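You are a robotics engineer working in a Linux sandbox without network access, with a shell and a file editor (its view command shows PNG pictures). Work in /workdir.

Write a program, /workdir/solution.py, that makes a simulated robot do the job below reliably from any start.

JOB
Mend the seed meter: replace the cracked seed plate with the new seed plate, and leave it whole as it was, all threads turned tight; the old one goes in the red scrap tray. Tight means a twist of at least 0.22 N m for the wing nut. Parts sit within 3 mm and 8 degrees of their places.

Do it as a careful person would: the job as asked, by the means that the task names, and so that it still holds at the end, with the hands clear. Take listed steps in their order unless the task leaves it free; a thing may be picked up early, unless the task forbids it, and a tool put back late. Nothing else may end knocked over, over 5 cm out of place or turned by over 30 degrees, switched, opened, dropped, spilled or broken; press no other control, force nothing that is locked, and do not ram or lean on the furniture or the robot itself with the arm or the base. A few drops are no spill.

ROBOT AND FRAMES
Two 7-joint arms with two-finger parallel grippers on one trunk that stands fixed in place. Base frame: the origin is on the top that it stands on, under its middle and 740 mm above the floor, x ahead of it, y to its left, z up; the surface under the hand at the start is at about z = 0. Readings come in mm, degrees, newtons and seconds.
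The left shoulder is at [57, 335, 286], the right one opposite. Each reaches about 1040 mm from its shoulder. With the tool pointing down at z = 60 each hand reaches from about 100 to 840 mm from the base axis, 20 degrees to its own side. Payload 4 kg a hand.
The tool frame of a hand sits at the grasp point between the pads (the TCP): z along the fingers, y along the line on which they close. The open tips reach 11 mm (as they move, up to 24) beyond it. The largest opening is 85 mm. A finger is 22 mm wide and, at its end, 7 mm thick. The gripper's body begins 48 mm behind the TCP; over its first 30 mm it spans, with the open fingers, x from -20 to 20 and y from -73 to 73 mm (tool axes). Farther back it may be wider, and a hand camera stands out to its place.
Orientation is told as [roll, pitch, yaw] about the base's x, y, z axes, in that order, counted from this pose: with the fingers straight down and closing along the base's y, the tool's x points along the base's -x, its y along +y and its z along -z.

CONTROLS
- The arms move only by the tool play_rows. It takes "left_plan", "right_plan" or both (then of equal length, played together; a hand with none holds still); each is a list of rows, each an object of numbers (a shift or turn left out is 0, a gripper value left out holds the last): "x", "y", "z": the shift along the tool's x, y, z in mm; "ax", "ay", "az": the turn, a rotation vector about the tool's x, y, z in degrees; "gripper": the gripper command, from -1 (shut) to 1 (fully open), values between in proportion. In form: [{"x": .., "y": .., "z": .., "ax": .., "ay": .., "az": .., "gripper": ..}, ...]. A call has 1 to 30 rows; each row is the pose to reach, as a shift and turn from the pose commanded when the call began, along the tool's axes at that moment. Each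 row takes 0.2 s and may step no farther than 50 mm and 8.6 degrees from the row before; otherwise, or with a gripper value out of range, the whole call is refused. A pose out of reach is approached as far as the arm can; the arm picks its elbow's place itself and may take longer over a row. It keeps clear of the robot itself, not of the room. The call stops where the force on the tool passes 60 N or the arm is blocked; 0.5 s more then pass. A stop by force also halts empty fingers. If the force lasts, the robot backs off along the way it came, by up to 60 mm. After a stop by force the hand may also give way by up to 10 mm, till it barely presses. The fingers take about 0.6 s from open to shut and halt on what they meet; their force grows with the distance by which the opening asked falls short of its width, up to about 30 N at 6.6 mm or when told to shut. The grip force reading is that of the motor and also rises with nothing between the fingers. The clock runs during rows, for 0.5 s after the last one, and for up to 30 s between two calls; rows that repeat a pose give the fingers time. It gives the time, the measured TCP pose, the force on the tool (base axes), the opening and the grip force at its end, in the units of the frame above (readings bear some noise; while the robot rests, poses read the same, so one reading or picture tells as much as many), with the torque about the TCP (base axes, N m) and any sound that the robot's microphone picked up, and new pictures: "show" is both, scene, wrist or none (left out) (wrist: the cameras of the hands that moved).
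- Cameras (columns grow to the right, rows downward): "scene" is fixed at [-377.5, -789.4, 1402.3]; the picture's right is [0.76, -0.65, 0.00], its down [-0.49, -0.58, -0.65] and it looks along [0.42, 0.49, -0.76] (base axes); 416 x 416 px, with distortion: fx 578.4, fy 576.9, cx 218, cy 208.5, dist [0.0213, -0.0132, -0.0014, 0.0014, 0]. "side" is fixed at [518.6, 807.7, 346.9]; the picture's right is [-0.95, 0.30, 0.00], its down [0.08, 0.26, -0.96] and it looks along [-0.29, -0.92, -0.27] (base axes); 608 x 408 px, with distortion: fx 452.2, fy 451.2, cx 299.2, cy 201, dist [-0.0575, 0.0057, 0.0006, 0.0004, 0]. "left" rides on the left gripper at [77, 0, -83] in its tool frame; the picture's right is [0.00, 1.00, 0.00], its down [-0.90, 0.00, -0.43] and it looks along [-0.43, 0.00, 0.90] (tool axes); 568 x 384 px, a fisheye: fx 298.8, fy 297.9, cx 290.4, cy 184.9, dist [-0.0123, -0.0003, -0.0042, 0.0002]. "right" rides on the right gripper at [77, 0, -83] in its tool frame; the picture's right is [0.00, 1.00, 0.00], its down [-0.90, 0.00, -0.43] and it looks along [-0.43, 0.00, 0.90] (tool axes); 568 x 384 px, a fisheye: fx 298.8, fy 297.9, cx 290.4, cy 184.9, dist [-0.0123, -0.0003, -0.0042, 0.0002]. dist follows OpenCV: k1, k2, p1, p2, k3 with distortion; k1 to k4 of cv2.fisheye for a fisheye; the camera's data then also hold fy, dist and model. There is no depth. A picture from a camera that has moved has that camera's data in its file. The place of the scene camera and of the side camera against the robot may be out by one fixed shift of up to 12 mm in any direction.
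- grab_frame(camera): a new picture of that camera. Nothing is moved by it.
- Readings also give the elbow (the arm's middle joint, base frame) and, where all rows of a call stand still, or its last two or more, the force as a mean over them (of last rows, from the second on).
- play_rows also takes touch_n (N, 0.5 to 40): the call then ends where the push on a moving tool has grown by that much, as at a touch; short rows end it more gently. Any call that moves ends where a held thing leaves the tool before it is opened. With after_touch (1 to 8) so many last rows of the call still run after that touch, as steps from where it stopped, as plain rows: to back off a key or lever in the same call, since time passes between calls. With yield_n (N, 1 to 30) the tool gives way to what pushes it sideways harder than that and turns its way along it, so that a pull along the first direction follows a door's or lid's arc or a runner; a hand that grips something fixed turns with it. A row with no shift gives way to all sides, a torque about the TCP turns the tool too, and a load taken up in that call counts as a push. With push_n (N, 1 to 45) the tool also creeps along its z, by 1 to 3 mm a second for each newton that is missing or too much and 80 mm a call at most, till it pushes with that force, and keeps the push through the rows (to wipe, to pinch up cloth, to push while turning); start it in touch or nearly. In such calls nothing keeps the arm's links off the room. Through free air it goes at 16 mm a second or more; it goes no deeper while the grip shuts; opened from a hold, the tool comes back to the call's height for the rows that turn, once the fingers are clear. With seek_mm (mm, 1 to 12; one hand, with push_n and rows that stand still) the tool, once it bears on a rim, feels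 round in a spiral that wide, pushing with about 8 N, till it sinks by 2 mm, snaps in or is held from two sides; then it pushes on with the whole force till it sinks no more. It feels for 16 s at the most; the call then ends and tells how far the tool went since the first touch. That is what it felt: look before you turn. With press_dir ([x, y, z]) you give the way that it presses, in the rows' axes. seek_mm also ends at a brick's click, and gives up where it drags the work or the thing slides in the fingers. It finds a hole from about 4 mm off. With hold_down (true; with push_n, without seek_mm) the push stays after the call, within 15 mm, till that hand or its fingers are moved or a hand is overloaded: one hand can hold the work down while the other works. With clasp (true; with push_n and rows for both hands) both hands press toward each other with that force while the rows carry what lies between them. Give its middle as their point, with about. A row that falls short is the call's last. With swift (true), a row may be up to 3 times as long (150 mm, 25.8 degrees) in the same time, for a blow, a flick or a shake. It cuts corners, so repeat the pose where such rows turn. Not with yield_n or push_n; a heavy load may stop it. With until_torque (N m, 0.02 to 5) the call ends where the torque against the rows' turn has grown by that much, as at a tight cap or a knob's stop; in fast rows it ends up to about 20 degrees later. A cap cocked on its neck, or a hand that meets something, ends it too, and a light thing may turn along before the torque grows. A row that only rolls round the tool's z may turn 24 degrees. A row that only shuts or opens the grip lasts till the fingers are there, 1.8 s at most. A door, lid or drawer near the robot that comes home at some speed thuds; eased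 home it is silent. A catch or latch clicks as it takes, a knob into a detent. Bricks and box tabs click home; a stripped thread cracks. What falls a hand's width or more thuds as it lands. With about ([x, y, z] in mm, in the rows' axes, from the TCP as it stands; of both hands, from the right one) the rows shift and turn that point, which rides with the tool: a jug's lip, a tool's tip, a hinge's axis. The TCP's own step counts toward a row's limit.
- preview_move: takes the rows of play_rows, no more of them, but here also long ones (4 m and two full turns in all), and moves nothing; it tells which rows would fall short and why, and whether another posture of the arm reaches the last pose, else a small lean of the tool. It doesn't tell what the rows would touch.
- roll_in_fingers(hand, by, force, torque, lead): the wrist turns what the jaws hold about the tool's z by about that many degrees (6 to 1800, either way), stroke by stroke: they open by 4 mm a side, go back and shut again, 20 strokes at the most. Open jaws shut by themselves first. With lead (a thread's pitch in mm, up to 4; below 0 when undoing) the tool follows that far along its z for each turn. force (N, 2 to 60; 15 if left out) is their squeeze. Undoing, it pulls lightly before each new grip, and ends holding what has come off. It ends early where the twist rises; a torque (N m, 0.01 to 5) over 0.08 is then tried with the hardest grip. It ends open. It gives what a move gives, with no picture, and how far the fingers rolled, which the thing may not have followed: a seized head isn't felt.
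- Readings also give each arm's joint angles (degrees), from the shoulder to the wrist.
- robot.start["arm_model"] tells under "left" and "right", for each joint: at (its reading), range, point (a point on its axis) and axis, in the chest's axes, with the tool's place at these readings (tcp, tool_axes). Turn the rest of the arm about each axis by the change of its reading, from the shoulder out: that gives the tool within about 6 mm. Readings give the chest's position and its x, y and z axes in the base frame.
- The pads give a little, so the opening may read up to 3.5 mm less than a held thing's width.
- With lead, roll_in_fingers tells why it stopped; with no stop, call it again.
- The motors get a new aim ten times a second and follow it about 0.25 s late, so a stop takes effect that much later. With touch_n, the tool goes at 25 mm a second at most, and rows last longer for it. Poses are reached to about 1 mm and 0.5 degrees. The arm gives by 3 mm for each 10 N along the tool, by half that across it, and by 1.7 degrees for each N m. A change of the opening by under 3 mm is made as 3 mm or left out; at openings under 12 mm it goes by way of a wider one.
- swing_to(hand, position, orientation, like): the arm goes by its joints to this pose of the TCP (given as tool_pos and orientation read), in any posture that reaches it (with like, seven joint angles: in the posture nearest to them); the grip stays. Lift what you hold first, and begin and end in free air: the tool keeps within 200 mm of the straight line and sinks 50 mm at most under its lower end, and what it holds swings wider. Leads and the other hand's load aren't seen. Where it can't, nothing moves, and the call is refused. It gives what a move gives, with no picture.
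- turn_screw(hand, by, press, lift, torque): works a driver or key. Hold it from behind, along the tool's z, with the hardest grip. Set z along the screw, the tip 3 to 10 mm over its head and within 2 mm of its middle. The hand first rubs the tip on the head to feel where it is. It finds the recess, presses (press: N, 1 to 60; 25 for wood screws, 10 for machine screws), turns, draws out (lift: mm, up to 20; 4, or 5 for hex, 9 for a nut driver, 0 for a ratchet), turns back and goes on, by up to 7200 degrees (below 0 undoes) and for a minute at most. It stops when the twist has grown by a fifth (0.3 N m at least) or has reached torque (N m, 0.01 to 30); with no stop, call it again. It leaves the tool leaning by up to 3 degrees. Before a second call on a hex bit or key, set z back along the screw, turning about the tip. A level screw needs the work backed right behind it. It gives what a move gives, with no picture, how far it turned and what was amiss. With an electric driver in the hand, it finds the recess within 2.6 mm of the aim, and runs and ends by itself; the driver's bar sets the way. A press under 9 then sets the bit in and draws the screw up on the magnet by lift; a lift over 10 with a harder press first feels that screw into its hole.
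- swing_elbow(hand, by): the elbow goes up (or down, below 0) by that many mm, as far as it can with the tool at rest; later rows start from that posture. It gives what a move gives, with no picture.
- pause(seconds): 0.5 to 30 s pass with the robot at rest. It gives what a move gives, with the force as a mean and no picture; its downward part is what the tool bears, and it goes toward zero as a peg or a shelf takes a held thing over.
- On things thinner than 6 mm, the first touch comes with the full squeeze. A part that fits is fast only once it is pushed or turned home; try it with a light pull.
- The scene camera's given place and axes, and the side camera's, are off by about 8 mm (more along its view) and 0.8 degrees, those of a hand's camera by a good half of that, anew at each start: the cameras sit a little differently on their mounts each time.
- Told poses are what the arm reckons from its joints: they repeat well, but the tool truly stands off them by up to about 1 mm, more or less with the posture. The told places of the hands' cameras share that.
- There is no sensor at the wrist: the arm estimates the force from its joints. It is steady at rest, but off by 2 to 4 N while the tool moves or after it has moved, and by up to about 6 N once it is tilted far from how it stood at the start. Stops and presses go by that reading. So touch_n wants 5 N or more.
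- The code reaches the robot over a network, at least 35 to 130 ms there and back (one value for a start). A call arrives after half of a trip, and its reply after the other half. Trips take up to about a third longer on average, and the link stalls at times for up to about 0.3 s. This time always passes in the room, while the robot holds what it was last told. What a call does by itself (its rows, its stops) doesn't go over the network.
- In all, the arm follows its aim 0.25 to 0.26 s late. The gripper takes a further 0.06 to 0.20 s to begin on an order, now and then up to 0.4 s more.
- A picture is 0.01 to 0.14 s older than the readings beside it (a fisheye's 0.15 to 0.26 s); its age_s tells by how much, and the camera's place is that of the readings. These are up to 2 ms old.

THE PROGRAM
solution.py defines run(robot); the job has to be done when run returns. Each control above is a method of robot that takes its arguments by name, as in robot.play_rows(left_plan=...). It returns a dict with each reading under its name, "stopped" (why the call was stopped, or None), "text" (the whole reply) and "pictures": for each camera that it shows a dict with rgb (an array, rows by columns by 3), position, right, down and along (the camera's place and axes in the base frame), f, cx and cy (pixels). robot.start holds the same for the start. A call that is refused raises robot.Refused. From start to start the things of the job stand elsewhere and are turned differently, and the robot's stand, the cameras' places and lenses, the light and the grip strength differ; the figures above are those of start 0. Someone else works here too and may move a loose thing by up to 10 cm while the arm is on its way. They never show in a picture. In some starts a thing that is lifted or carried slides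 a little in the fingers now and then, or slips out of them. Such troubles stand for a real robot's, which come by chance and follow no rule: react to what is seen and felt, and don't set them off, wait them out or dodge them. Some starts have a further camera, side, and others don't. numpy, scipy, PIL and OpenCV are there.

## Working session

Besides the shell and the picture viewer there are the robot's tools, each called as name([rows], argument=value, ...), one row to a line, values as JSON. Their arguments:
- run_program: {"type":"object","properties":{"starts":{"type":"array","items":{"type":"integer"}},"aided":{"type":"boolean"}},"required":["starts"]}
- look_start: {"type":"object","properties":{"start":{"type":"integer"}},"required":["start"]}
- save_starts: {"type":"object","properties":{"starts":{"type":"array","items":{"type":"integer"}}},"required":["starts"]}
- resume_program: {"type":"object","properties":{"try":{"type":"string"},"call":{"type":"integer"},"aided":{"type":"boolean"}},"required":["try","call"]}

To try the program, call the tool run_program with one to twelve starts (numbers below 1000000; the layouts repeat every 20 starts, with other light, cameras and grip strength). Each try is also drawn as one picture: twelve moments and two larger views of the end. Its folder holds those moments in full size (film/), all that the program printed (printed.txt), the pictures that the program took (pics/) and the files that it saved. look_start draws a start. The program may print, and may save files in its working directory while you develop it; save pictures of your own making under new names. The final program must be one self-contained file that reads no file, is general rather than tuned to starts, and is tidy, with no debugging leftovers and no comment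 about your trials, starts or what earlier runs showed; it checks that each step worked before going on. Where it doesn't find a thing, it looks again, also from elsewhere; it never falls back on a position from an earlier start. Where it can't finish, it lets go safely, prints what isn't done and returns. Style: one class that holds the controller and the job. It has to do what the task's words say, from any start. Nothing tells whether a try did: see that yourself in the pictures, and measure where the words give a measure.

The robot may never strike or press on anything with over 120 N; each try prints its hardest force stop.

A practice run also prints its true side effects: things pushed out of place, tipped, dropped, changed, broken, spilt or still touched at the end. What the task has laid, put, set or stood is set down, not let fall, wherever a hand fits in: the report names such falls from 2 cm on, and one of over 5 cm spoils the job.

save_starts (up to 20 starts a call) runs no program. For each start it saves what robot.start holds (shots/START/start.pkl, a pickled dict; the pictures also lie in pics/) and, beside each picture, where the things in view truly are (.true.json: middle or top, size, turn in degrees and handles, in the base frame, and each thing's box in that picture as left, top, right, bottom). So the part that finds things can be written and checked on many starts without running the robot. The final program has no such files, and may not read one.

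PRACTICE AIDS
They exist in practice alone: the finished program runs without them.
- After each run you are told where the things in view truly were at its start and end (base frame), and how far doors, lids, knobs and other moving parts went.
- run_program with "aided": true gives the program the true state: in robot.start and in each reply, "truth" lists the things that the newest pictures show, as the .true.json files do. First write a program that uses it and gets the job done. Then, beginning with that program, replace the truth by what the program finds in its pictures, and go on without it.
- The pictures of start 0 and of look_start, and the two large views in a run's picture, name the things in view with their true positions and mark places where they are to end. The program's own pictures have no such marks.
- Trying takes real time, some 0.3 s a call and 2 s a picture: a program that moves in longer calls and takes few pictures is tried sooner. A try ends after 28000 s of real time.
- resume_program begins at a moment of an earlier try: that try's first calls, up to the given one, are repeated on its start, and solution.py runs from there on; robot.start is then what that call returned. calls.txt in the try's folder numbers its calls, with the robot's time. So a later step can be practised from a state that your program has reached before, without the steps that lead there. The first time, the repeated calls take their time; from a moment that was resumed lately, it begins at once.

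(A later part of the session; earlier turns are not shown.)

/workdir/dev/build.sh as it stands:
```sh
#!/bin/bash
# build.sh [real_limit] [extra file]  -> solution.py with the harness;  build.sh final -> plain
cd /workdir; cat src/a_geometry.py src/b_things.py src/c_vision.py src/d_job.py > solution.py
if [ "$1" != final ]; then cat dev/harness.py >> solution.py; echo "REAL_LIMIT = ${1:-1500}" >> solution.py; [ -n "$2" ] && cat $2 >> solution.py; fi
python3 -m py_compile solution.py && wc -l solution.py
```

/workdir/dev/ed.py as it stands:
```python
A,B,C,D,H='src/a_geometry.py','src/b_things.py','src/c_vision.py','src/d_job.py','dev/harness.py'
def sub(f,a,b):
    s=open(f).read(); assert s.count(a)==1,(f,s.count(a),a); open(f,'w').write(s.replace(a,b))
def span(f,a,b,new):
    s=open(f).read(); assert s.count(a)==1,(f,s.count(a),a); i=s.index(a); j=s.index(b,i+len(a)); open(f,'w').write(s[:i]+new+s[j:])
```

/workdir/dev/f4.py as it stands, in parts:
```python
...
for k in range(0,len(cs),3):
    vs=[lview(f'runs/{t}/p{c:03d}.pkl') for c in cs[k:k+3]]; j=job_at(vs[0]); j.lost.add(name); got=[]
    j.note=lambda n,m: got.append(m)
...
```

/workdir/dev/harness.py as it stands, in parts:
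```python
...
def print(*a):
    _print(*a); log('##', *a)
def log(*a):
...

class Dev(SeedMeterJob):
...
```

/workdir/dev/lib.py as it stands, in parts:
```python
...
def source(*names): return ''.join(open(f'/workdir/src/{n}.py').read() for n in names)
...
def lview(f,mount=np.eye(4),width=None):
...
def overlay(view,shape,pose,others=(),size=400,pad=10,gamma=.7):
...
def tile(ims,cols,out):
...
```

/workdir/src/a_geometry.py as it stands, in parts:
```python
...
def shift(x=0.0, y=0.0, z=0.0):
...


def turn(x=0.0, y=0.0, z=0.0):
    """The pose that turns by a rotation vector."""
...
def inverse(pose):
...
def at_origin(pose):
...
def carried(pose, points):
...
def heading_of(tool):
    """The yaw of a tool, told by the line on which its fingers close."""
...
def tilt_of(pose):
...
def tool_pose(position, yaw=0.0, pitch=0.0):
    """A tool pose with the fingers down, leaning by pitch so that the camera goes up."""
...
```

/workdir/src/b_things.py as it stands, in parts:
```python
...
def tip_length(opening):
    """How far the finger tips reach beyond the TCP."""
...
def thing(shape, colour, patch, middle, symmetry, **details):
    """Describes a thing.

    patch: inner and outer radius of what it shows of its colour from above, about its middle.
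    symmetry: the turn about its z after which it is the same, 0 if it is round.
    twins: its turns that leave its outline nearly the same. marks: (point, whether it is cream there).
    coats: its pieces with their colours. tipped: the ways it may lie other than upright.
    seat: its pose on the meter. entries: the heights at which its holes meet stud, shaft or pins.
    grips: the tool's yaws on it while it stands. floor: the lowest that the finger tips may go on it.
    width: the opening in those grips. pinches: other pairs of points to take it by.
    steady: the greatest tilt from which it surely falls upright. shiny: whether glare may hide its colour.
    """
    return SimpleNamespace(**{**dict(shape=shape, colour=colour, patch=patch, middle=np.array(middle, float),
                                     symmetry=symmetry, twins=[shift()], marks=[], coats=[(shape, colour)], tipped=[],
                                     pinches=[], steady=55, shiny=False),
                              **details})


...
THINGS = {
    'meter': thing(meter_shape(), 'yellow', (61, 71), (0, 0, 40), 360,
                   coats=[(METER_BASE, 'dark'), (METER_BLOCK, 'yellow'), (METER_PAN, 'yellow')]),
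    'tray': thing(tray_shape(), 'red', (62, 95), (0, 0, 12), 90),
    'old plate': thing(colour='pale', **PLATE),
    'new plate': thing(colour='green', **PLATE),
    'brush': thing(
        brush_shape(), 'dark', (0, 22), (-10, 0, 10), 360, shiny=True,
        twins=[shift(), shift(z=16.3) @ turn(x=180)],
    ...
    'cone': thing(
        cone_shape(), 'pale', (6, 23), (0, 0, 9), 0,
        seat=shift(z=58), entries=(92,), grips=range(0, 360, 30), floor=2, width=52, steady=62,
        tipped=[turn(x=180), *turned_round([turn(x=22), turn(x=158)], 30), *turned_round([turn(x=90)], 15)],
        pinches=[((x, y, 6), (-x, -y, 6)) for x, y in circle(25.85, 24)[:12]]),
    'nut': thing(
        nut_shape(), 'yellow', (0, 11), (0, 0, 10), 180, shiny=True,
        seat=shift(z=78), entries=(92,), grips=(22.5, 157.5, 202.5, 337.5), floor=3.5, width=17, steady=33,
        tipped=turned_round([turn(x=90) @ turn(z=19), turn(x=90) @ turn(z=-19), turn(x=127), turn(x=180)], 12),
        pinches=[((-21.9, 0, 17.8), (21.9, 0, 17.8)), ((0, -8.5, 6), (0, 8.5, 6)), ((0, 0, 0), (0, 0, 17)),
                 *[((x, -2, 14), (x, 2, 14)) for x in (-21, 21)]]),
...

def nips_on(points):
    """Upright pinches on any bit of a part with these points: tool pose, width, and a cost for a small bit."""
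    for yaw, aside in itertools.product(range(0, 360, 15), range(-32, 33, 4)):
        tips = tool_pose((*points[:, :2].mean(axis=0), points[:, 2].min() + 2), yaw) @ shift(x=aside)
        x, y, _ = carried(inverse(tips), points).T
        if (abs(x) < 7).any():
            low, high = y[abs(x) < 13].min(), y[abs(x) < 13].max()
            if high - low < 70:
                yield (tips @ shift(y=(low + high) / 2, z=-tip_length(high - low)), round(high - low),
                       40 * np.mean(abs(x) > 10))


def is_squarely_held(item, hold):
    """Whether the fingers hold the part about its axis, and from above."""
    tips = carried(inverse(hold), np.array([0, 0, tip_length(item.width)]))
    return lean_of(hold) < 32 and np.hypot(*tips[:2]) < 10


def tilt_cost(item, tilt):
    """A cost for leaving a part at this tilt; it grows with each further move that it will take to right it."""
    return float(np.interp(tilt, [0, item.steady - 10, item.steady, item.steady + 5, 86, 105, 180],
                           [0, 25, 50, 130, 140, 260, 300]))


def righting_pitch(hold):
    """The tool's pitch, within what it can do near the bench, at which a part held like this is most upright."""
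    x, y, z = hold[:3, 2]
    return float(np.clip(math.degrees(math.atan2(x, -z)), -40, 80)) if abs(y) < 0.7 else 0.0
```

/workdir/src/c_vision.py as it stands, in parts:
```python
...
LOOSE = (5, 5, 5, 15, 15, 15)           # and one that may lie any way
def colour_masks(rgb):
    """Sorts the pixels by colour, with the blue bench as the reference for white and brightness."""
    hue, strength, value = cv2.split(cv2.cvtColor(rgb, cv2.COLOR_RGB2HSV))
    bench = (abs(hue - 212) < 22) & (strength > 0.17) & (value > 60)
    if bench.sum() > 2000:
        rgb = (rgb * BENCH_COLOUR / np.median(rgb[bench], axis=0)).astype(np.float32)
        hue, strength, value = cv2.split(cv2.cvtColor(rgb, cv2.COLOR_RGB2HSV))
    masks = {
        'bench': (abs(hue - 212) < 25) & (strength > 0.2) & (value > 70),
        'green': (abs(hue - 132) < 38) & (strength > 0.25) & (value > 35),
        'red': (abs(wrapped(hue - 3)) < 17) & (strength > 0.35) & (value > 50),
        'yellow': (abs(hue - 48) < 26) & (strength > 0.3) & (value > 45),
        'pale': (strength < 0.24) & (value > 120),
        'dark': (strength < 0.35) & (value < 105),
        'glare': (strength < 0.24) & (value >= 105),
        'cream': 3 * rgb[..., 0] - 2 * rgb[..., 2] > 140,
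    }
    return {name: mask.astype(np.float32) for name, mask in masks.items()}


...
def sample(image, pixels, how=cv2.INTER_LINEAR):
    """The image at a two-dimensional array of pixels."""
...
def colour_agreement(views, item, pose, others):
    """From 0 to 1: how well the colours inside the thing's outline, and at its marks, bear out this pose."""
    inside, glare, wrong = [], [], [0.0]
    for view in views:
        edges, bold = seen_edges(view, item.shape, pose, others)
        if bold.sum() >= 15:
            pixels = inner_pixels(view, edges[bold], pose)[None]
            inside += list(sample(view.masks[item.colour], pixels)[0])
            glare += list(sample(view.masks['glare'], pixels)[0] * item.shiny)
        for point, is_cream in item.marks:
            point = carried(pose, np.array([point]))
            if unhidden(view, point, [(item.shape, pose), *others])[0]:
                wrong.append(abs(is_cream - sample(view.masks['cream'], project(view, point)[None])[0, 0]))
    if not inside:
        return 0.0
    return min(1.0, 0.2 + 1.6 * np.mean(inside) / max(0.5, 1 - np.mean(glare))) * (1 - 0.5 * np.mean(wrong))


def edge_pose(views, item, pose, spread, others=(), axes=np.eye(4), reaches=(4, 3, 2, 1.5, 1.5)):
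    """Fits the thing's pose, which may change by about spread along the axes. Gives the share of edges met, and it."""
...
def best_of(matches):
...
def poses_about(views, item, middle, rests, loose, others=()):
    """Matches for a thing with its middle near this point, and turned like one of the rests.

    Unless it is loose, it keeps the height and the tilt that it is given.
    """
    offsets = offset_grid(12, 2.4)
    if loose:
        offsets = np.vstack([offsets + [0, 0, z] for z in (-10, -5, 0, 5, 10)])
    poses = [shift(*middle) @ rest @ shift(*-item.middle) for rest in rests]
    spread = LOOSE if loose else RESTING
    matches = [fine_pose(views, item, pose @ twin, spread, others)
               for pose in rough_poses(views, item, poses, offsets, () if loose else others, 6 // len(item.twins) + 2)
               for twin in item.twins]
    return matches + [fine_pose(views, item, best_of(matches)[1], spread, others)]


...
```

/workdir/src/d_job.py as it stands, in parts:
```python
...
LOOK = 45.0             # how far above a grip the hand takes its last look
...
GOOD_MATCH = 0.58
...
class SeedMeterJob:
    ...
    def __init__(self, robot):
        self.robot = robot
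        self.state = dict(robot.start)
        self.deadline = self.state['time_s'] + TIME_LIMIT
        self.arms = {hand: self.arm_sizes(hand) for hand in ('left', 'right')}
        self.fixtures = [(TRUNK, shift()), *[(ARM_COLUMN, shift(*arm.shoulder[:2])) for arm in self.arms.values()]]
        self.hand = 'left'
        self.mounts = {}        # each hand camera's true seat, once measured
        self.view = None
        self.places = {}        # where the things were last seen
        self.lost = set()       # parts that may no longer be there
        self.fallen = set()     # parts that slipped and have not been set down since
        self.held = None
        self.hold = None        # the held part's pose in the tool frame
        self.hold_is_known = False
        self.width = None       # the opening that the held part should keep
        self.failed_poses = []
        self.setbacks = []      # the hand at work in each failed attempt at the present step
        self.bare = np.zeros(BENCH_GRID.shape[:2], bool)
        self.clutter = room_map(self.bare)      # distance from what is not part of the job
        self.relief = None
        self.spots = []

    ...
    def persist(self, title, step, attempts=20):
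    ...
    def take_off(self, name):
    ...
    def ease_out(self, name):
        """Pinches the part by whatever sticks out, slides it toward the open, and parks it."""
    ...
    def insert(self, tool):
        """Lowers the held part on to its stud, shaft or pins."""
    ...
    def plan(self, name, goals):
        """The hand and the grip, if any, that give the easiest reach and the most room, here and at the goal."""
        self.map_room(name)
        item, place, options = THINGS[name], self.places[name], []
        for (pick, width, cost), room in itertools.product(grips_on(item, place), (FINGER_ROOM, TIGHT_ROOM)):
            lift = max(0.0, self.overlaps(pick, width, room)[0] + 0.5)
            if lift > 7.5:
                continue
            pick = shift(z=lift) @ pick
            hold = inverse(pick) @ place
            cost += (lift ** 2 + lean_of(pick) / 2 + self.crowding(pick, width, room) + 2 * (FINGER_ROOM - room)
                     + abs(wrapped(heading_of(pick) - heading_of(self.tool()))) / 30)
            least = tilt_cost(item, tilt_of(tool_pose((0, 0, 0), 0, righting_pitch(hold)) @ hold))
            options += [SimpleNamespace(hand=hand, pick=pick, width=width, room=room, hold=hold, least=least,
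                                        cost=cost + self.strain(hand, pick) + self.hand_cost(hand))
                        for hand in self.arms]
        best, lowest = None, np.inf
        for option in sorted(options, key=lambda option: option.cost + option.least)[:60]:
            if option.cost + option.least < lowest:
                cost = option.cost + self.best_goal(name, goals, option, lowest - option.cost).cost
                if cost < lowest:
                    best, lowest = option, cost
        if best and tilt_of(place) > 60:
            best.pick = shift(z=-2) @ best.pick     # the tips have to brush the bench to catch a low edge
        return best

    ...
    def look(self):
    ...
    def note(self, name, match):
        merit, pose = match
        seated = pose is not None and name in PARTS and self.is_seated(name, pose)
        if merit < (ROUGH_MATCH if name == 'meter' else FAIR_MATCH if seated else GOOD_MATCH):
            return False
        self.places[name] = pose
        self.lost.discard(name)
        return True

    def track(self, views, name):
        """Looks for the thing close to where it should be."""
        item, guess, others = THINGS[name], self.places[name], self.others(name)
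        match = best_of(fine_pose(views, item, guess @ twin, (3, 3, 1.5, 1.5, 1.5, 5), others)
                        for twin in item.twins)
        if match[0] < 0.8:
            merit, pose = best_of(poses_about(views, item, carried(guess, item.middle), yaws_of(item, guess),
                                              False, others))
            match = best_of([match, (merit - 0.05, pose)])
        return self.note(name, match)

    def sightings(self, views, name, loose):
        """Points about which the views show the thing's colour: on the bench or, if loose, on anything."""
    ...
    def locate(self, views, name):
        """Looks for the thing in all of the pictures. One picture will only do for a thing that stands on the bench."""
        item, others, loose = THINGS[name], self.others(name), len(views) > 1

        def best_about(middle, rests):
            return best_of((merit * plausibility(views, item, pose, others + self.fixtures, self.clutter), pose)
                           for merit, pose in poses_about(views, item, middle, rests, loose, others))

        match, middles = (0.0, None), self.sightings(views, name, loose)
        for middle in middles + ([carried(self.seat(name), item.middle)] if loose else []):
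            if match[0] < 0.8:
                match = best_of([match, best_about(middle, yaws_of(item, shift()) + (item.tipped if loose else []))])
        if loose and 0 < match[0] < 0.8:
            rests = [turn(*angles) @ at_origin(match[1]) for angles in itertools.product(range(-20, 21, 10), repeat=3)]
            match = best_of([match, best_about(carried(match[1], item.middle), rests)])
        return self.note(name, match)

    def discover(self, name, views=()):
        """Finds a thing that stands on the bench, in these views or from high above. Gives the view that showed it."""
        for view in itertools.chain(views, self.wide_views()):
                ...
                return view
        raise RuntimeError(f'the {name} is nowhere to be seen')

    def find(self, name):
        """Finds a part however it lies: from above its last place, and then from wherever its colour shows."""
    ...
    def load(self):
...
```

```bash
cd /workdir; cat dev/n1.py; grep -n 'LOOK\|note cone' runs/029_start117/log.txt | sed -n '/283\|28[4-9]\|29[0-9]\|3[0-2][0-9]/p' | cut -c1-120 | sed -n 1,60p
cat > dev/land.py <<'EOF'
import glob,re,collections
out=collections.defaultdict(list)
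for f in sorted(glob.glob('runs/*/log.txt')):
    L=open(f).read().split('\n'); cur={}
    for i,l in enumerate(L):
        m=re.match(r'   load (cone|nut|brush) (\w*) .*tilt ([\d.]+)',l)
        if m: cur=dict(name=m[1],tilt=float(m[3]),unsure=m[2]=='UNSURE')
        if 'release>grip' in l and cur and cur['tilt']>20 and not cur['unsure']:
            for k in L[i:i+40]:
                m=re.match(r'   note '+cur['name']+r' ([\d.]+) .*? tilt ([\d.]+)',k)
                if m and float(m[1])>.56: out[cur['name']].append((round(cur['tilt']),round(float(m[2])))); break
            else: out[cur['name']].append((round(cur['tilt']),-1))
            cur={}
for n,v in out.items(): print(n,sorted(v))
EOF
python3 dev/land.py
```

```text
# n1.py name try:call ... : overlay and merit of a tracked part
import sys; sys.path.insert(0,'/workdir/dev')
from lib import *
name=sys.argv[1]; ims=[]
for a in sys.argv[2:]:
    t,c=a.split(':'); v=lview(f'runs/{t}/p{int(c):03d}.pkl'); P=v.data['places']; item=THINGS[name]
    others=[(THINGS[o].shape,p) for o,p in P.items() if o!=name and o not in v.data['lost']]
    share,pose=edge_pose([v],item,P[name],(3,3,1.5,1.5,1.5,5),others)
    print(a,'share',round(share,2),'colour',round(colour_agreement([v],item,pose,others),2),'grain',round(v.grain,1))
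    ims.append(overlay(v,item.shape,pose,others,size=420,pad=30)); 
    raw=v.raw; v.raw=(np.dstack([v.masks[item.colour]]*3)*255).astype(np.uint8); ims.append(overlay(v,item.shape,pose,others,size=420,pad=30))
tile(ims,4,'v/n1.png')
285:223 LOOK carry>approach>look>look
286:   note cone 0.80 [237.8 168.6  21.9] yaw -63.4 tilt 175.5 ('err', array([ 0.6, -1.1,  1.9]), 92.0, 178)
290:227 LOOK carry>lift>look>look
298:234 LOOK search>look_round>look>look
300:236 LOOK search>look_round>look>look
302:238 LOOK search>look_round>look>look
304:   note cone 0.76 [237.8 170.5  22.4] yaw -116.3 tilt 179.0 ('err', array([ 0.8, -0.3,  2.4]), 94.0, 180)
311:244 LOOK carry>approach>look>look
312:   note cone 0.97 [236.3 172.3  21.5] yaw -124.5 tilt 179.5 ('err', array([-0.7,  1.4,  1.5]), 94.0, 180)
316:248 LOOK carry>lift>look>look
318:250 LOOK look_at_load>look_at_load>look>look load-err [-1.2  1.5  1.2] tilt 179/180
324:254 LOOK look_at_load>look_at_load>look>look load-err [ 1.  -1.7  1. ] tilt 94/94
367:289 LOOK search>look_round>look>look
369:291 LOOK search>look_round>look>look
371:293 LOOK search>look_round>look>look
377:297 LOOK <genexpr>>wide_views>look>look
381:301 LOOK search>look_round>look>look
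383:303 LOOK search>look_round>look>look
385:305 LOOK search>look_round>look>look
391:310 LOOK search>look_round>look>look
393:312 LOOK search>look_round>look>look
395:314 LOOK search>look_round>look>look
400:318 LOOK <genexpr>>wide_views>look>look
404:322 LOOK search>look_round>look>look
406:324 LOOK search>look_round>look>look
408:326 LOOK search>look_round>look>look
431:   note cone 0.39 [ 302.5 -137.    64.8] yaw -58.4 tilt 72.2 ('err', array([  36.9, -339.8,   41.8]), 90.0, 90)
533:   note cone 0.41 [ 302.4 -136.2   65.1] yaw -35.0 tilt 72.4 ('err', array([  36.7, -339. ,   42.1]), 90.0, 90)
636:   note cone 0.36 [ 302.2 -136.3   65.8] yaw -28.7 tilt 72.6 ('err', array([  36.5, -339.1,   42.8]), 90.0, 90)
657:   note cone 0.29 [ 329.6 -163.1   37.1] yaw 159.2 tilt 97.8 ('err', array([  75.3, -350.4,    9.7]), 90.0, 90)
nut [(20, 0), (20, 0), (21, 0), (22, 0), (23, 0), (23, 0), (24, 1), (25, 1), (28, 0), (29, 1), (29, 1), (30, 1), (34, 1), (34, 1), (35, 0), (35, 0), (36, 0), (36, 1), (68, 90), (87, 91), (88, 90), (88, 90), (89, 1), (89, 89), (89, 90), (89, 90), (89, 90), (89, 90), (89, 90), (89, 90), (89, 91), (90, 88), (90, 89), (91, 0), (91, 1), (91, 1), (91, 2), (91, 90), (91, 90), (91, 90), (92, 0), (94, 92), (99, 91), (126, 90), (128, 0)]
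brush [(20, 2), (20, 2), (21, 2), (21, 2), (24, 0), (80, 76), (90, 2), (90, 2), (90, 3), (155, 4), (157, 7), (164, 3)]
cone [(49, 1), (53, 1), (61, 1), (79, 172), (80, 177), (83, 178), (84, 178), (85, 178), (86, 178), (96, -1), (140, 1), (179, 176), (179, 176), (179, 176), (179, 179)]
```

```bash
cd /workdir; cat > dev/k1.py <<'EOF'
import sys; sys.path.insert(0,'/workdir/dev')
from lib import *
exec(source('d_job'),globals())
t='029_start117'; ims=[]
item=THINGS['cone']
for calls in ((289,291,293),(310,312,314)):
    vs=[lview(f'runs/{t}/p{c:03d}.pkl') for c in calls]; P=vs[0].data['places']
    others=[(THINGS[o].shape,p) for o,p in P.items() if o!='cone']
    guess=shift(249,196,26)@turn(y=90)
    share,pose=edge_pose(vs,item,guess,LOOSE,others)
    print(share,colour_agreement(vs,item,pose,others),pose[:3,3],pose[:3,2],[round(edge_pose([v],item,pose,(.1,)*6,others,reaches=(1.5,))[0],2) for v in vs],[colour_agreement([v],item,pose,others) for v in vs])
    for v in vs:
        ims.append(overlay(v,item.shape,pose,others,size=330,pad=20,gamma=1))
    for v in vs:
        v.raw=(np.dstack([v.masks[item.colour]]*3)*255).astype(np.uint8); ims.append(overlay(v,item.shape,pose,others,size=330,pad=20))
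tile(ims,6,'v/k1.png')
EOF
OMP_NUM_THREADS=1 python3 dev/k1.py
```

```text
0.6100917431192661 0.6178469061851501 [249.03 196.16  26.07] [ 1.  0. -0.] [0.56, 0.47, 0.79] [np.float64(0.6727954149246216), np.float64(0.5743454694747925), np.float64(0.6066901087760925)]
0.7073170731707317 0.6549987196922302 [249.26 196.57  26.1 ] [1.   0.01 0.01] [0.72, 0.82, 0.65] [np.float64(0.5783053040504456), np.float64(0.9011805653572083), np.float64(0.4476362466812134)]
```

View /workdir/v/k1.png

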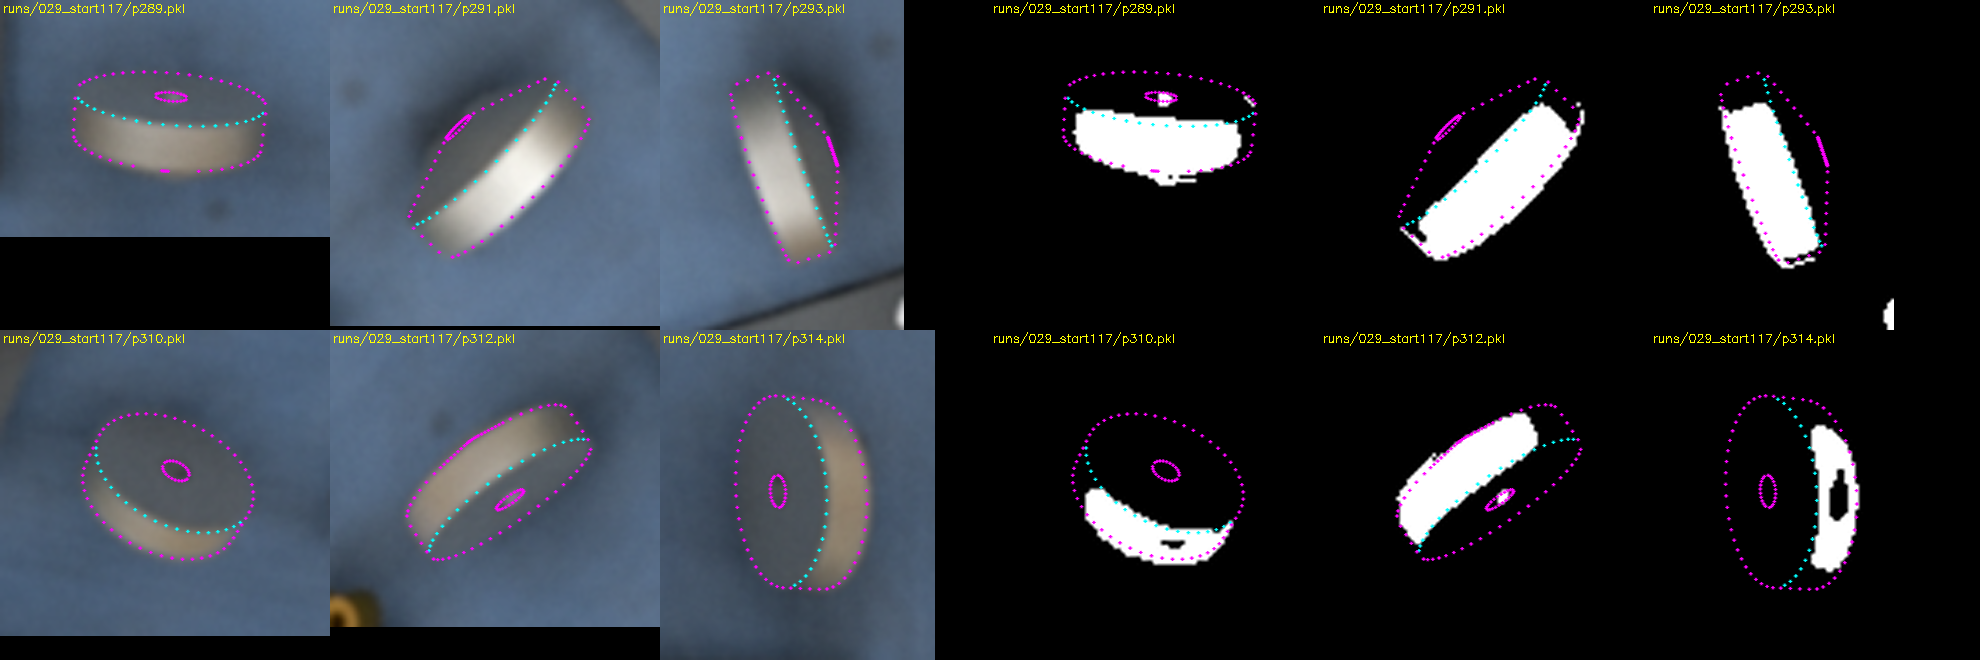

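```bash
cd /workdir; cp -r src src_bak_1350; cat > /tmp/e.py <<'EOF'
import sys; sys.path.insert(0,'dev')
from ed import *
# sheen
sub(B,'''    steady: the greatest tilt from which it surely falls upright. shiny: whether glare may hide its colour.
''','''    tilt_costs: for letting it go at a tilt; they grow with each further move that it will take to right it.
    sheen: a colour that it may show in place of its own, by what it mirrors.
''')
sub(B,"pinches=[], steady=55, shiny=False),","pinches=[], sheen=None,\n                                     tilt_costs={0: 0, 45: 25, 55: 50, 60: 130, 86: 140, 105: 260, 180: 300}),")
sub(B,"(-10, 0, 10), 360, shiny=True,","(-10, 0, 10), 360, sheen='glare',")
sub(B,"(0, 0, 10), 180, shiny=True,","(0, 0, 10), 180, sheen='glare',")
sub(B,"(0, 0, 9), 0,\n","(0, 0, 9), 0, sheen='dull',\n")
sub(B,"floor=2, width=52, steady=62,\n","floor=2, width=52,\n        tilt_costs={0: 0, 52: 25, 62: 50, 69: 120, 73: 300, 88: 300, 90: 150, 96: 150, 98: 300},\n")
sub(B,"floor=3.5, width=17, steady=33,\n","floor=3.5, width=17,\n        tilt_costs={0: 0, 23: 25, 33: 50, 38: 130, 86: 140, 105: 260, 180: 300},\n")
span(B,'def tilt_cost(item, tilt):','def righting_pitch','''def tilt_cost(item, tilt):
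    return np.interp(tilt, list(item.tilt_costs), list(item.tilt_costs.values()))


''')
sub(C,"        'glare': (strength < 0.24) & (value >= 105),\n","        'glare': (strength < 0.24) & (value >= 105),\n        'dull': (strength < 0.35) & (value <= 120),\n")
sub(C,"inside, glare, wrong = [], [], [0.0]","inside, sheen, wrong = [], [], [0.0]")
sub(C,"            glare += list(sample(view.masks['glare'], pixels)[0] * item.shiny)\n","            sheen += list(sample(view.masks[item.sheen], pixels)[0]) if item.sheen else [0.0]\n")
sub(C,"1 - np.mean(glare)","1 - np.mean(sheen)")
sub(D,'''            least = tilt_cost(item, tilt_of(tool_pose((0, 0, 0), 0, righting_pitch(hold)) @ hold))
''','''            tilts = tilt_of(tool_pose((0, 0, 0), 0, righting_pitch(hold)) @ hold) + np.arange(31)
            least = tilt_cost(item, tilts).min()
''')
# leniency
sub(D,'''        self.setbacks = []      # the hand at work in each failed attempt at the present step
''','''        self.setbacks = []      # the hand at work in each failed attempt at the present step
        self.leniency = 0.0     # lowers the demands on a match, once a search has been in vain
''')
sub(D,'''        self.setbacks = []
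        while len(self.setbacks) < attempts:''','''        self.setbacks, self.leniency = [], 0.0
        while len(self.setbacks) < attempts:''')
sub(D,"FAIR_MATCH if seated else GOOD_MATCH):","FAIR_MATCH if seated else GOOD_MATCH - self.leniency):")
sub(D,'''                    return
        raise RuntimeError(f'the {name} is nowhere to be seen')
''','''                    return
        self.leniency = min(0.12, self.leniency + 0.06)
        raise RuntimeError(f'the {name} is nowhere to be seen')
''')
# nips
span(B,'def nips_on(points):','def is_squarely_held','''def nips_on(points):
    """Upright pinches on any bit of a part with these points: tool pose, width, and a cost for a poor bite."""
    for yaw, aside in itertools.product(range(0, 360, 15), range(-32, 33, 2)):
        tips = tool_pose((*points[:, :2].mean(axis=0), points[:, 2].min() + 2), yaw) @ shift(x=aside)
        x, y, _ = carried(inverse(tips), points).T
        bitten, passed = y[abs(x) < 9], y[abs(x) < 12.5]
        if len(bitten) and np.ptp(passed) < 70:
            width = round(np.ptp(passed))
            yield (tips @ shift(y=(passed.min() + passed.max()) / 2, z=-tip_length(width)), width,
                   40 * np.mean(abs(x) > 10) + 15 * (np.ptp(passed) - np.ptp(bitten)))


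''')
EOF
python3 /tmp/e.py; awk 'length>120{print FILENAME": "FNR}' src/*.py
cat > dev/k2.py <<'EOF'
import sys,re; sys.path.insert(0,'/workdir/dev')
from lib import *; from lib import _s
exec(source('d_job'),globals())
t='029_start117'; part=int(sys.argv[1])
L=open(f'runs/{t}/log.txt').read()
calls=[int(m) for m in re.findall(r'^(\d+) LOOK search',L,re.M) if int(m)>285]
tri=[calls[i:i+3] for i in range(0,len(calls)-2,3)][:12][part::2]
ss=sorted(glob.glob(f'runs/{t}/s*.pk')); st=pickle.load(open(ss[2],'rb'))
class J(SeedMeterJob):
    def note(self,n,m): print(c,round(m[0],2),m[1] is not None and (m[1][:3,3].round(),round(tilt_of(m[1]))),flush=True)
j=J(SimpleNamespace(start=_s)); vars(j).update(st)
for c in tri:
    vs=[lview(f'runs/{t}/p{k:03d}.pkl') for k in c]; j.places=vs[0].data['places']; j.lost=vs[0].data['lost']; j.view=vs[-1]
    j.locate(vs,'cone')
EOF
cat > dev/k3.py <<'EOF'
import sys,re; sys.path.insert(0,'/workdir/dev')
from lib import *; from lib import _s
exec(source('d_job'),globals())
t='029_start112'
ss=sorted(glob.glob(f'runs/{t}/s*.pk')); st=pickle.load(open(ss[1],'rb'))
class Stop(Exception): pass
class J(SeedMeterJob):
    def use(self,h): self.h=h
    def travel(self,g,o): print('  ',self.h,(g[:3,3]-[0,0,45]).round(),round(heading_of(g)),o-9,'aside',round((inverse(g)@self.places['nut'])[0,3])); raise Stop
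j=J(SimpleNamespace(start=_s)); vars(j).update(st)
v=lview(sorted(glob.glob(f'runs/{t}/p*.pkl'))[22]); j.view=v; j.places=v.data['places']
for x,y,yaw in ((295,150,132),(288,151,139),(284,155,143),(278,160,147),(274,161,150)):
    j.places['nut']=shift(x,y,7.7)@turn(z=yaw); print(x,y); t0=time.time()
    try: j.ease_out('nut')
    except Stop: pass
    except RuntimeError as e: print(e)
print(time.time()-t0)
EOF
export OMP_NUM_THREADS=1; python3 dev/k3.py; (python3 dev/k2.py 0 & python3 dev/k2.py 1; wait)
```

```text
295 150
   left [297. 165.  34.] -120 30.0 aside -14
288 151
   left [299. 162.  34.] -135 17.0 aside -16
284 155
   left [297. 168.  34.] -135 14.0 aside -18
278 160
   left [292. 165.  34.] -135 31.0 aside -14
274 161
   left [279. 170.  32.] -120 44.0 aside -10
0.810643196105957
[289, 291, 293] 0.25 (array([241., 193.,  48.]), 93)
[301, 303, 305] 0.33 (array([-120.,  -69.,  101.]), 88)
[322, 324, 326] 0.26 (array([358., -30.,  30.]), 89)
[310, 312, 314] 0.75 (array([249., 196.,  27.]), 90)
[342, 344, 346] 0.39 (array([ 303., -137.,   65.]), 72)
[330, 332, 334] 0.44 (array([233., 178.,  56.]), 36)
[362, 364, 366] 0.23 (array([189.,  52.,  63.]), 94)
[350, 352, 354] 0.27 (array([394., 181.,  29.]), 102)
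[380, 382, 384] 0.25 (array([241., 193.,  47.]), 92)
[371, 373, 375] 0.29 (array([269., 183.,  48.]), 93)
[392, 394, 396] 0.3 (array([ 332., -166.,   29.]), 94)
[401, 403, 405] 0.62 (array([249., 196.,  26.]), 90)
```

```bash
cd /workdir; cat dev/l1.py; cat dev/dropset.py | head -40; ls runs | grep -c .; ls runs | cut -d_ -f1 | uniq -c | tail -14
```

```text
# overlay of the held part as estimated after the look: l1.py try call nextcall ...
import sys; sys.path.insert(0,'/workdir/dev')
from lib import *
ims=[]
for a in sys.argv[2:]:
    c,n=a.split(':'); v=lview(f'runs/{sys.argv[1]}/p{int(c):03d}.pkl'); d=pickle.load(open(f'runs/{sys.argv[1]}/p{int(n):03d}.pkl','rb'))
    ims.append(overlay(v,THINGS[d['held']].shape,v.tool@d['hold'],size=520,pad=50))
tile(ims,min(3,len(ims)),'v/l1.png')
import re, glob
TN = {'nut': 'wing nut', 'cone': 'hub cone', 'brush': 'cut-off brush', 'new plate': 'seed plate', 'old plate': 'cracked seed plate', 'tray': 'red scrap tray'}
MID = {'nut': (0, 0, 11), 'cone': (0, 0, 10), 'brush': (-12.5, 0, 7), 'tray': (0, 0, 12.5)}
def drops(pattern='runs/012_*'):
    out=[]
    for d in sorted(glob.glob(pattern)):
        for l in open(d+'/log.txt'):
            m=re.match(r'DROP (.*) \[(\d+), (\d+), (\d+)\]',l)
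            if m: out.append((m[1],[f'{d}/p{int(c):03d}.pkl' for c in m.groups()[1:]]))
    return out
180
      1 016
      1 017
      1 018
     12 019
     10 020
     12 021
     12 022
     12 023
     12 024
     12 025
     12 026
     12 027
      1 028
     10 029
```

```bash
cd /workdir; cat > /tmp/e.py <<'EOF'
import sys; sys.path.insert(0,'dev')
from ed import *
sub(C,"for z in (-10, -5, 0, 5, 10)])","for z in range(-25, 11, 5)])")
EOF
python3 /tmp/e.py
cat > dev/k4.py <<'EOF'
import sys,re,random; sys.path.insert(0,'/workdir/dev')
from lib import *; from lib import _s
exec(source('d_job'),globals())
part=int(sys.argv[1]); cases=[]
for f in sorted(glob.glob('runs/02[3-79]_*/log.txt')):
    t=f[:-8]; L=open(f).read().split('\n'); calls=[]; seen=set()
    for i,l in enumerate(L):
        m=re.match(r'(\d+) LOOK search',l)
        if m: calls.append(int(m[1]))
        m=re.match(r'   note (nut|cone|brush|old plate|new plate) ([\d.]+) \[(.*?)\] yaw \S+ tilt (\S+)',l)
        if m and len(calls)==3 and m[1] in pickle.load(open(f'{t}/p{calls[0]:03d}.pkl','rb'))['lost']:
            pos=np.array(m[3].split(),float); key=(m[1],)+tuple((pos//25).tolist())
            if key not in seen and float(m[2])>.5 and (float(m[4])>8 or pos[2]>4): cases.append((t,calls,m[1],float(m[2]),pos,float(m[4])))
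            seen.add(key); calls=[]
        if len(calls)==3 and re.match(r'\d+ \d',l): calls=[]
random.seed(1); random.shuffle(cases); print(len(cases))
cases=[('runs/029_start117',c,'cone',.0,np.array([249,196,26]),90) for c in ([289,291,293],[330,332,334],[380,382,384],[371,373,375])]+cases[:52]
class J(SeedMeterJob):
    def note(self,n,m): print(t[5:],c[0],n,old,'->',round(m[0],2),m[1] is not None and ((m[1][:3,3]-pos).round(),round(tilt),round(tilt_of(m[1]))),round(time.time()-t0),flush=True)
for t,c,name,old,pos,tilt in cases[part::2]:
    st=pickle.load(open(sorted(glob.glob(f'{t}/s*.pk'))[1],'rb')); j=J(SimpleNamespace(start=_s)); vars(j).update(st); t0=time.time()
    vs=[lview(f'{t}/p{k:03d}.pkl') for k in c]; j.places=vs[0].data['places']; j.lost=vs[0].data['lost']; j.view=vs[-1]
    j.locate(vs,name)
EOF
export OMP_NUM_THREADS=1; (timeout 500 python3 dev/k4.py 0 & timeout 500 python3 dev/k4.py 1; wait) | sort -k3,3
```

```text
73
73
025_start86 177 brush 0.69 -> 0.69 (array([-0., -0., -0.]), 3, 3) 25
026_start95 177 brush 0.81 -> 0.81 (array([-0.,  0., -0.]), 76, 76) 41
029_start101 228 brush 0.83 -> 0.83 (array([-0., -0., -0.]), 180, 180) 6
029_start101 263 brush 0.7 -> 0.7 (array([-0., -0.,  0.]), 76, 76) 30
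029_start106 140 brush 0.75 -> 0.75 (array([-0., -0.,  0.]), 2, 2) 25
026_start98 75 cone 0.66 -> 0.66 (array([-0., -0.,  0.]), 2, 2) 18
027_start4402 234 cone 0.83 -> 0.83 (array([0., 0., 0.]), 178, 178) 2
029_start103 236 cone 0.89 -> 0.89 (array([-0., -0.,  0.]), 1, 1) 3
029_start106 102 cone 0.53 -> 0.53 (array([ 0., -0.,  0.]), 2, 2) 10
029_start110 105 cone 0.88 -> 0.88 (array([-0.,  0.,  0.]), 177, 177) 2
029_start110 153 cone 0.8 -> 0.8 (array([ 0.,  0., -0.]), 172, 172) 16
029_start110 221 cone 0.81 -> 0.81 (array([-0., -0.,  0.]), 178, 177) 3
029_start110 407 cone 0.76 -> 0.76 (array([-0.,  0.,  0.]), 0, 0) 12
029_start112 367 cone 0.6 -> 0.6 (array([ 0., -0.,  0.]), 0, 0) 15
029_start112 483 cone 0.9 -> 0.9 (array([0., 0., 0.]), 177, 177) 2
029_start115 216 cone 0.74 -> 0.74 (array([-0., -0.,  0.]), 0, 0) 10
029_start117 148 cone 0.81 -> 0.81 (array([0., 0., 0.]), 177, 177) 2
029_start117 165 cone 0.77 -> 0.77 (array([-0.,  0., -0.]), 179, 179) 13
029_start117 216 cone 0.77 -> 0.77 (array([ 0., -0., -0.]), 175, 175) 16
029_start117 262 cone 0.72 -> 0.72 (array([ 0., -0.,  0.]), 177, 177) 16
029_start117 289 cone 0.0 -> 0.33 (array([14., -0.,  0.]), 90, 95) 18
029_start117 330 cone 0.0 -> 0.44 (array([-16., -18.,  30.]), 90, 36) 15
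029_start117 371 cone 0.0 -> 0.29 (array([ 20., -13.,  22.]), 90, 93) 15
029_start117 380 cone 0.0 -> 0.41 (array([14., -0., -0.]), 90, 94) 15
029_start110 324 new plate 0.87 -> 0.87 (array([-0., -0.,  0.]), 14, 14) 4
023_start61 270 nut 0.83 -> 0.83 (array([-0.,  0., -0.]), 92, 92) 5
023_start61 58 nut 0.95 -> 0.95 (array([ 0., -0.,  0.]), 0, 0) 5
024_start67 225 nut 0.67 -> 0.67 (array([-0.,  0., -0.]), 89, 89) 16
024_start67 249 nut 0.79 -> 0.79 (array([ 0., -0.,  0.]), 90, 90) 25
024_start67 300 nut 0.85 -> 0.85 (array([-0.,  0.,  0.]), 90, 90) 5
024_start67 324 nut 0.79 -> 0.79 (array([0., 0., 0.]), 89, 89) 29
024_start67 386 nut 0.76 -> 0.76 (array([0., 0., 0.]), 90, 90) 31
024_start69 255 nut 0.78 -> 0.78 (array([-0.,  0., -0.]), 88, 88) 17
024_start70 213 nut 0.74 -> 0.74 (array([-0.,  0., -0.]), 91, 91) 20
024_start74 223 nut 0.8 -> 0.8 (array([ 0., -0., -0.]), 89, 89) 25
025_start81 249 nut 0.76 -> 0.76 (array([-0., -0.,  0.]), 88, 88) 32
026_start87 215 nut 0.78 -> 0.78 (array([-0., -0.,  0.]), 90, 90) 30
027_start4402 327 nut 0.8 -> 0.8 (array([ 0.,  0., -0.]), 87, 87) 30
027_start4402 371 nut 0.78 -> 0.78 (array([ 0., -0., -0.]), 90, 90) 30
029_start104 59 nut 0.79 -> 0.79 (array([ 0., -0., -0.]), 1, 1) 19
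029_start106 59 nut 0.76 -> 0.76 (array([-0.,  0.,  0.]), 1, 1) 30
029_start110 59 nut 0.94 -> 0.94 (array([0., 0., 0.]), 0, 0) 5
029_start112 108 nut 0.71 -> 0.71 (array([-0., -0., -0.]), 2, 2) 32
029_start112 64 nut 0.71 -> 0.71 (array([-0., -0., -0.]), 1, 1) 22
029_start115 236 nut 0.72 -> 0.72 (array([ 0., -0., -0.]), 91, 91) 25
029_start115 289 nut 0.83 -> 0.83 (array([-0., -0., -0.]), 90, 90) 4
029_start117 60 nut 0.84 -> 0.84 (array([-0.,  0.,  0.]), 91, 91) 5
029_start118 59 nut 0.91 -> 0.91 (array([ 0., -0.,  0.]), 0, 0) 3
023_start60 225 old plate 0.95 -> 0.95 (array([ 0., -0.,  0.]), 0, 0) 8
024_start65 289 old plate 0.98 -> 0.98 (array([-0.,  0.,  0.]), 0, 0) 7
025_start77 302 old plate 0.78 -> 0.78 (array([-0., -0.,  0.]), 0, 0) 41
026_start90 109 old plate 0.99 -> 0.99 (array([-0., -0.,  0.]), 0, 0) 7
029_start103 124 old plate 0.99 -> 0.99 (array([-0., -0., -0.]), 5, 5) 7
029_start104 169 old plate 0.95 -> 0.95 (array([ 0.,  0., -0.]), 0, 0) 7
029_start106 185 old plate 0.88 -> 0.88 (array([-0.,  0.,  0.]), 0, 0) 4
029_start110 285 old plate 0.97 -> 0.97 (array([ 0., -0.,  0.]), 0, 0) 6
```

```bash
cd /workdir; cat > /tmp/e.py <<'EOF'
import sys; sys.path.insert(0,'dev')
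from ed import *
span(D,"        if loose and 0 < match[0] < 0.8:\n","        return self.note(name, match)\n\n    def discover",'''        for flip, enough in ((0, 0.8), (180, GOOD_MATCH)):
            if loose and 0 < match[0] < enough:
                rests = [turn(*angles) @ at_origin(match[1]) @ turn(x=flip)
                         for angles in itertools.product(range(-20, 21, 10), repeat=3)]
                match = best_of([match, best_about(carried(match[1], item.middle), rests)])
''')
EOF
python3 /tmp/e.py; sed -i 's/+cases\[:52\]/+cases[:0]/' dev/k4.py; export OMP_NUM_THREADS=1; (timeout 200 python3 dev/k4.py 0 & timeout 200 python3 dev/k4.py 1; wait) | sort -k3,3
cat > dev/res.py <<'EOF'

def run(robot):
    job = Dev(robot)
    try:
        vars(job).update({k: v for k, v in pickle.load(open(sorted(__import__('glob').glob('/workdir/runs/029_start117/s*.pk'))[2], 'rb')).items() if k not in ('t0', 'count', 'deadline', 'left', 'done', 'rng')})
        d = pickle.load(open('/workdir/runs/029_start117/p289.pkl', 'rb')); job.places = d['places']; job.lost = d['lost']; job.hand = 'right'
        job.look()
        job.persist('cone', lambda: job.take_off('cone'), 6)
        job.persist('withdraw the hand', job.withdraw)
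    except SystemError: print('GUARD')
    except Exception: print(traceback.format_exc()[-900:])
    print('sim', job.state['time_s'], 'real', round(time.time() - job.t0), 'calls', job.count)
EOF
dev/build.sh 600 dev/res.py; sed -n '280,292p' runs/029_start117/calls.txt
```

```text
73
73
029_start117 289 cone 0.0 -> 0.62 (array([ 0.,  0., -0.]), 90, 90) 15
029_start117 330 cone 0.0 -> 0.44 (array([-16., -18.,  30.]), 90, 36) 16
029_start117 371 cone 0.0 -> 0.31 (array([-10., -25.,  28.]), 90, 71) 15
029_start117 380 cone 0.0 -> 0.63 (array([ 0., -0., -1.]), 90, 89) 15
1786 solution.py
280 682.3 s play_rows
281 685.1 s play_rows
282 686.5 s play_rows
283 688.1 s play_rows
284 689.1 s play_rows
285 691.6 s play_rows
286 697.0 s swing_to
287 698.1 s play_rows
288 700.6 s play_rows
289 700.9 s grab_frame
290 705.2 s play_rows
291 705.3 s grab_frame
292 707.8 s play_rows
```

resume_program(try="029_start117", call=287)

```text
start 117: the program ran to its end; ended at 698 s after 0 calls; force stops 0; side effects: none; picture: runs/030_start117/film.png
truly, at the start (base frame, mm): seed plate middle [230.0, 419.0, 11.0], turned -161.0 degrees; cut-off brush middle [255.0, 50.0, 51.0], turned -90.0 degrees; hub cone middle [190.0, 50.0, 68.0], turned -90.0 degrees; wing nut middle [190.0, 50.0, 89.0], turned -90.0 degrees; cracked seed plate middle [190.0, 50.0, 47.0], turned -90.0 degrees; red scrap tray top [210.0, -240.0, 4.0], turned -90.0 degrees; leaflet middle [449.0, 12.0, 133.0], turned -100.0 degrees; red scrap tray middle [210.0, -240.0, 13.0], turned -90.0 degrees; oil bottle middle [554.0, 670.0, 109.0], turned -113.0 degrees
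truly, at the end (base frame, mm): seed plate middle [230.0, 419.0, 11.0], turned -161.0 degrees; cut-off brush middle [255.0, 50.0, 51.0], turned -90.0 degrees; hub cone middle [259.0, 196.0, 26.0], turned 90.0 degrees; wing nut middle [263.0, 273.0, 11.0], turned 16.0 degrees; cracked seed plate middle [190.0, 50.0, 47.0], turned -90.0 degrees; red scrap tray top [210.0, -240.0, 4.0], turned -90.0 degrees; leaflet middle [449.0, 12.0, 133.0], turned -100.0 degrees
GUARD
sim 698.1 real 1161 calls 1
```

```bash
cd /workdir; f=$(ls -d runs/*_start117 | tail -1); grep 'plan \|note \|##\|goal\|load \|grip' $f/log.txt | sed -e 's/ F \[.*J \[[^]]*\]//' | cut -c1-170 | head -60
```

```text
## GUARD
## sim 698.1 real 1161 calls 1
```

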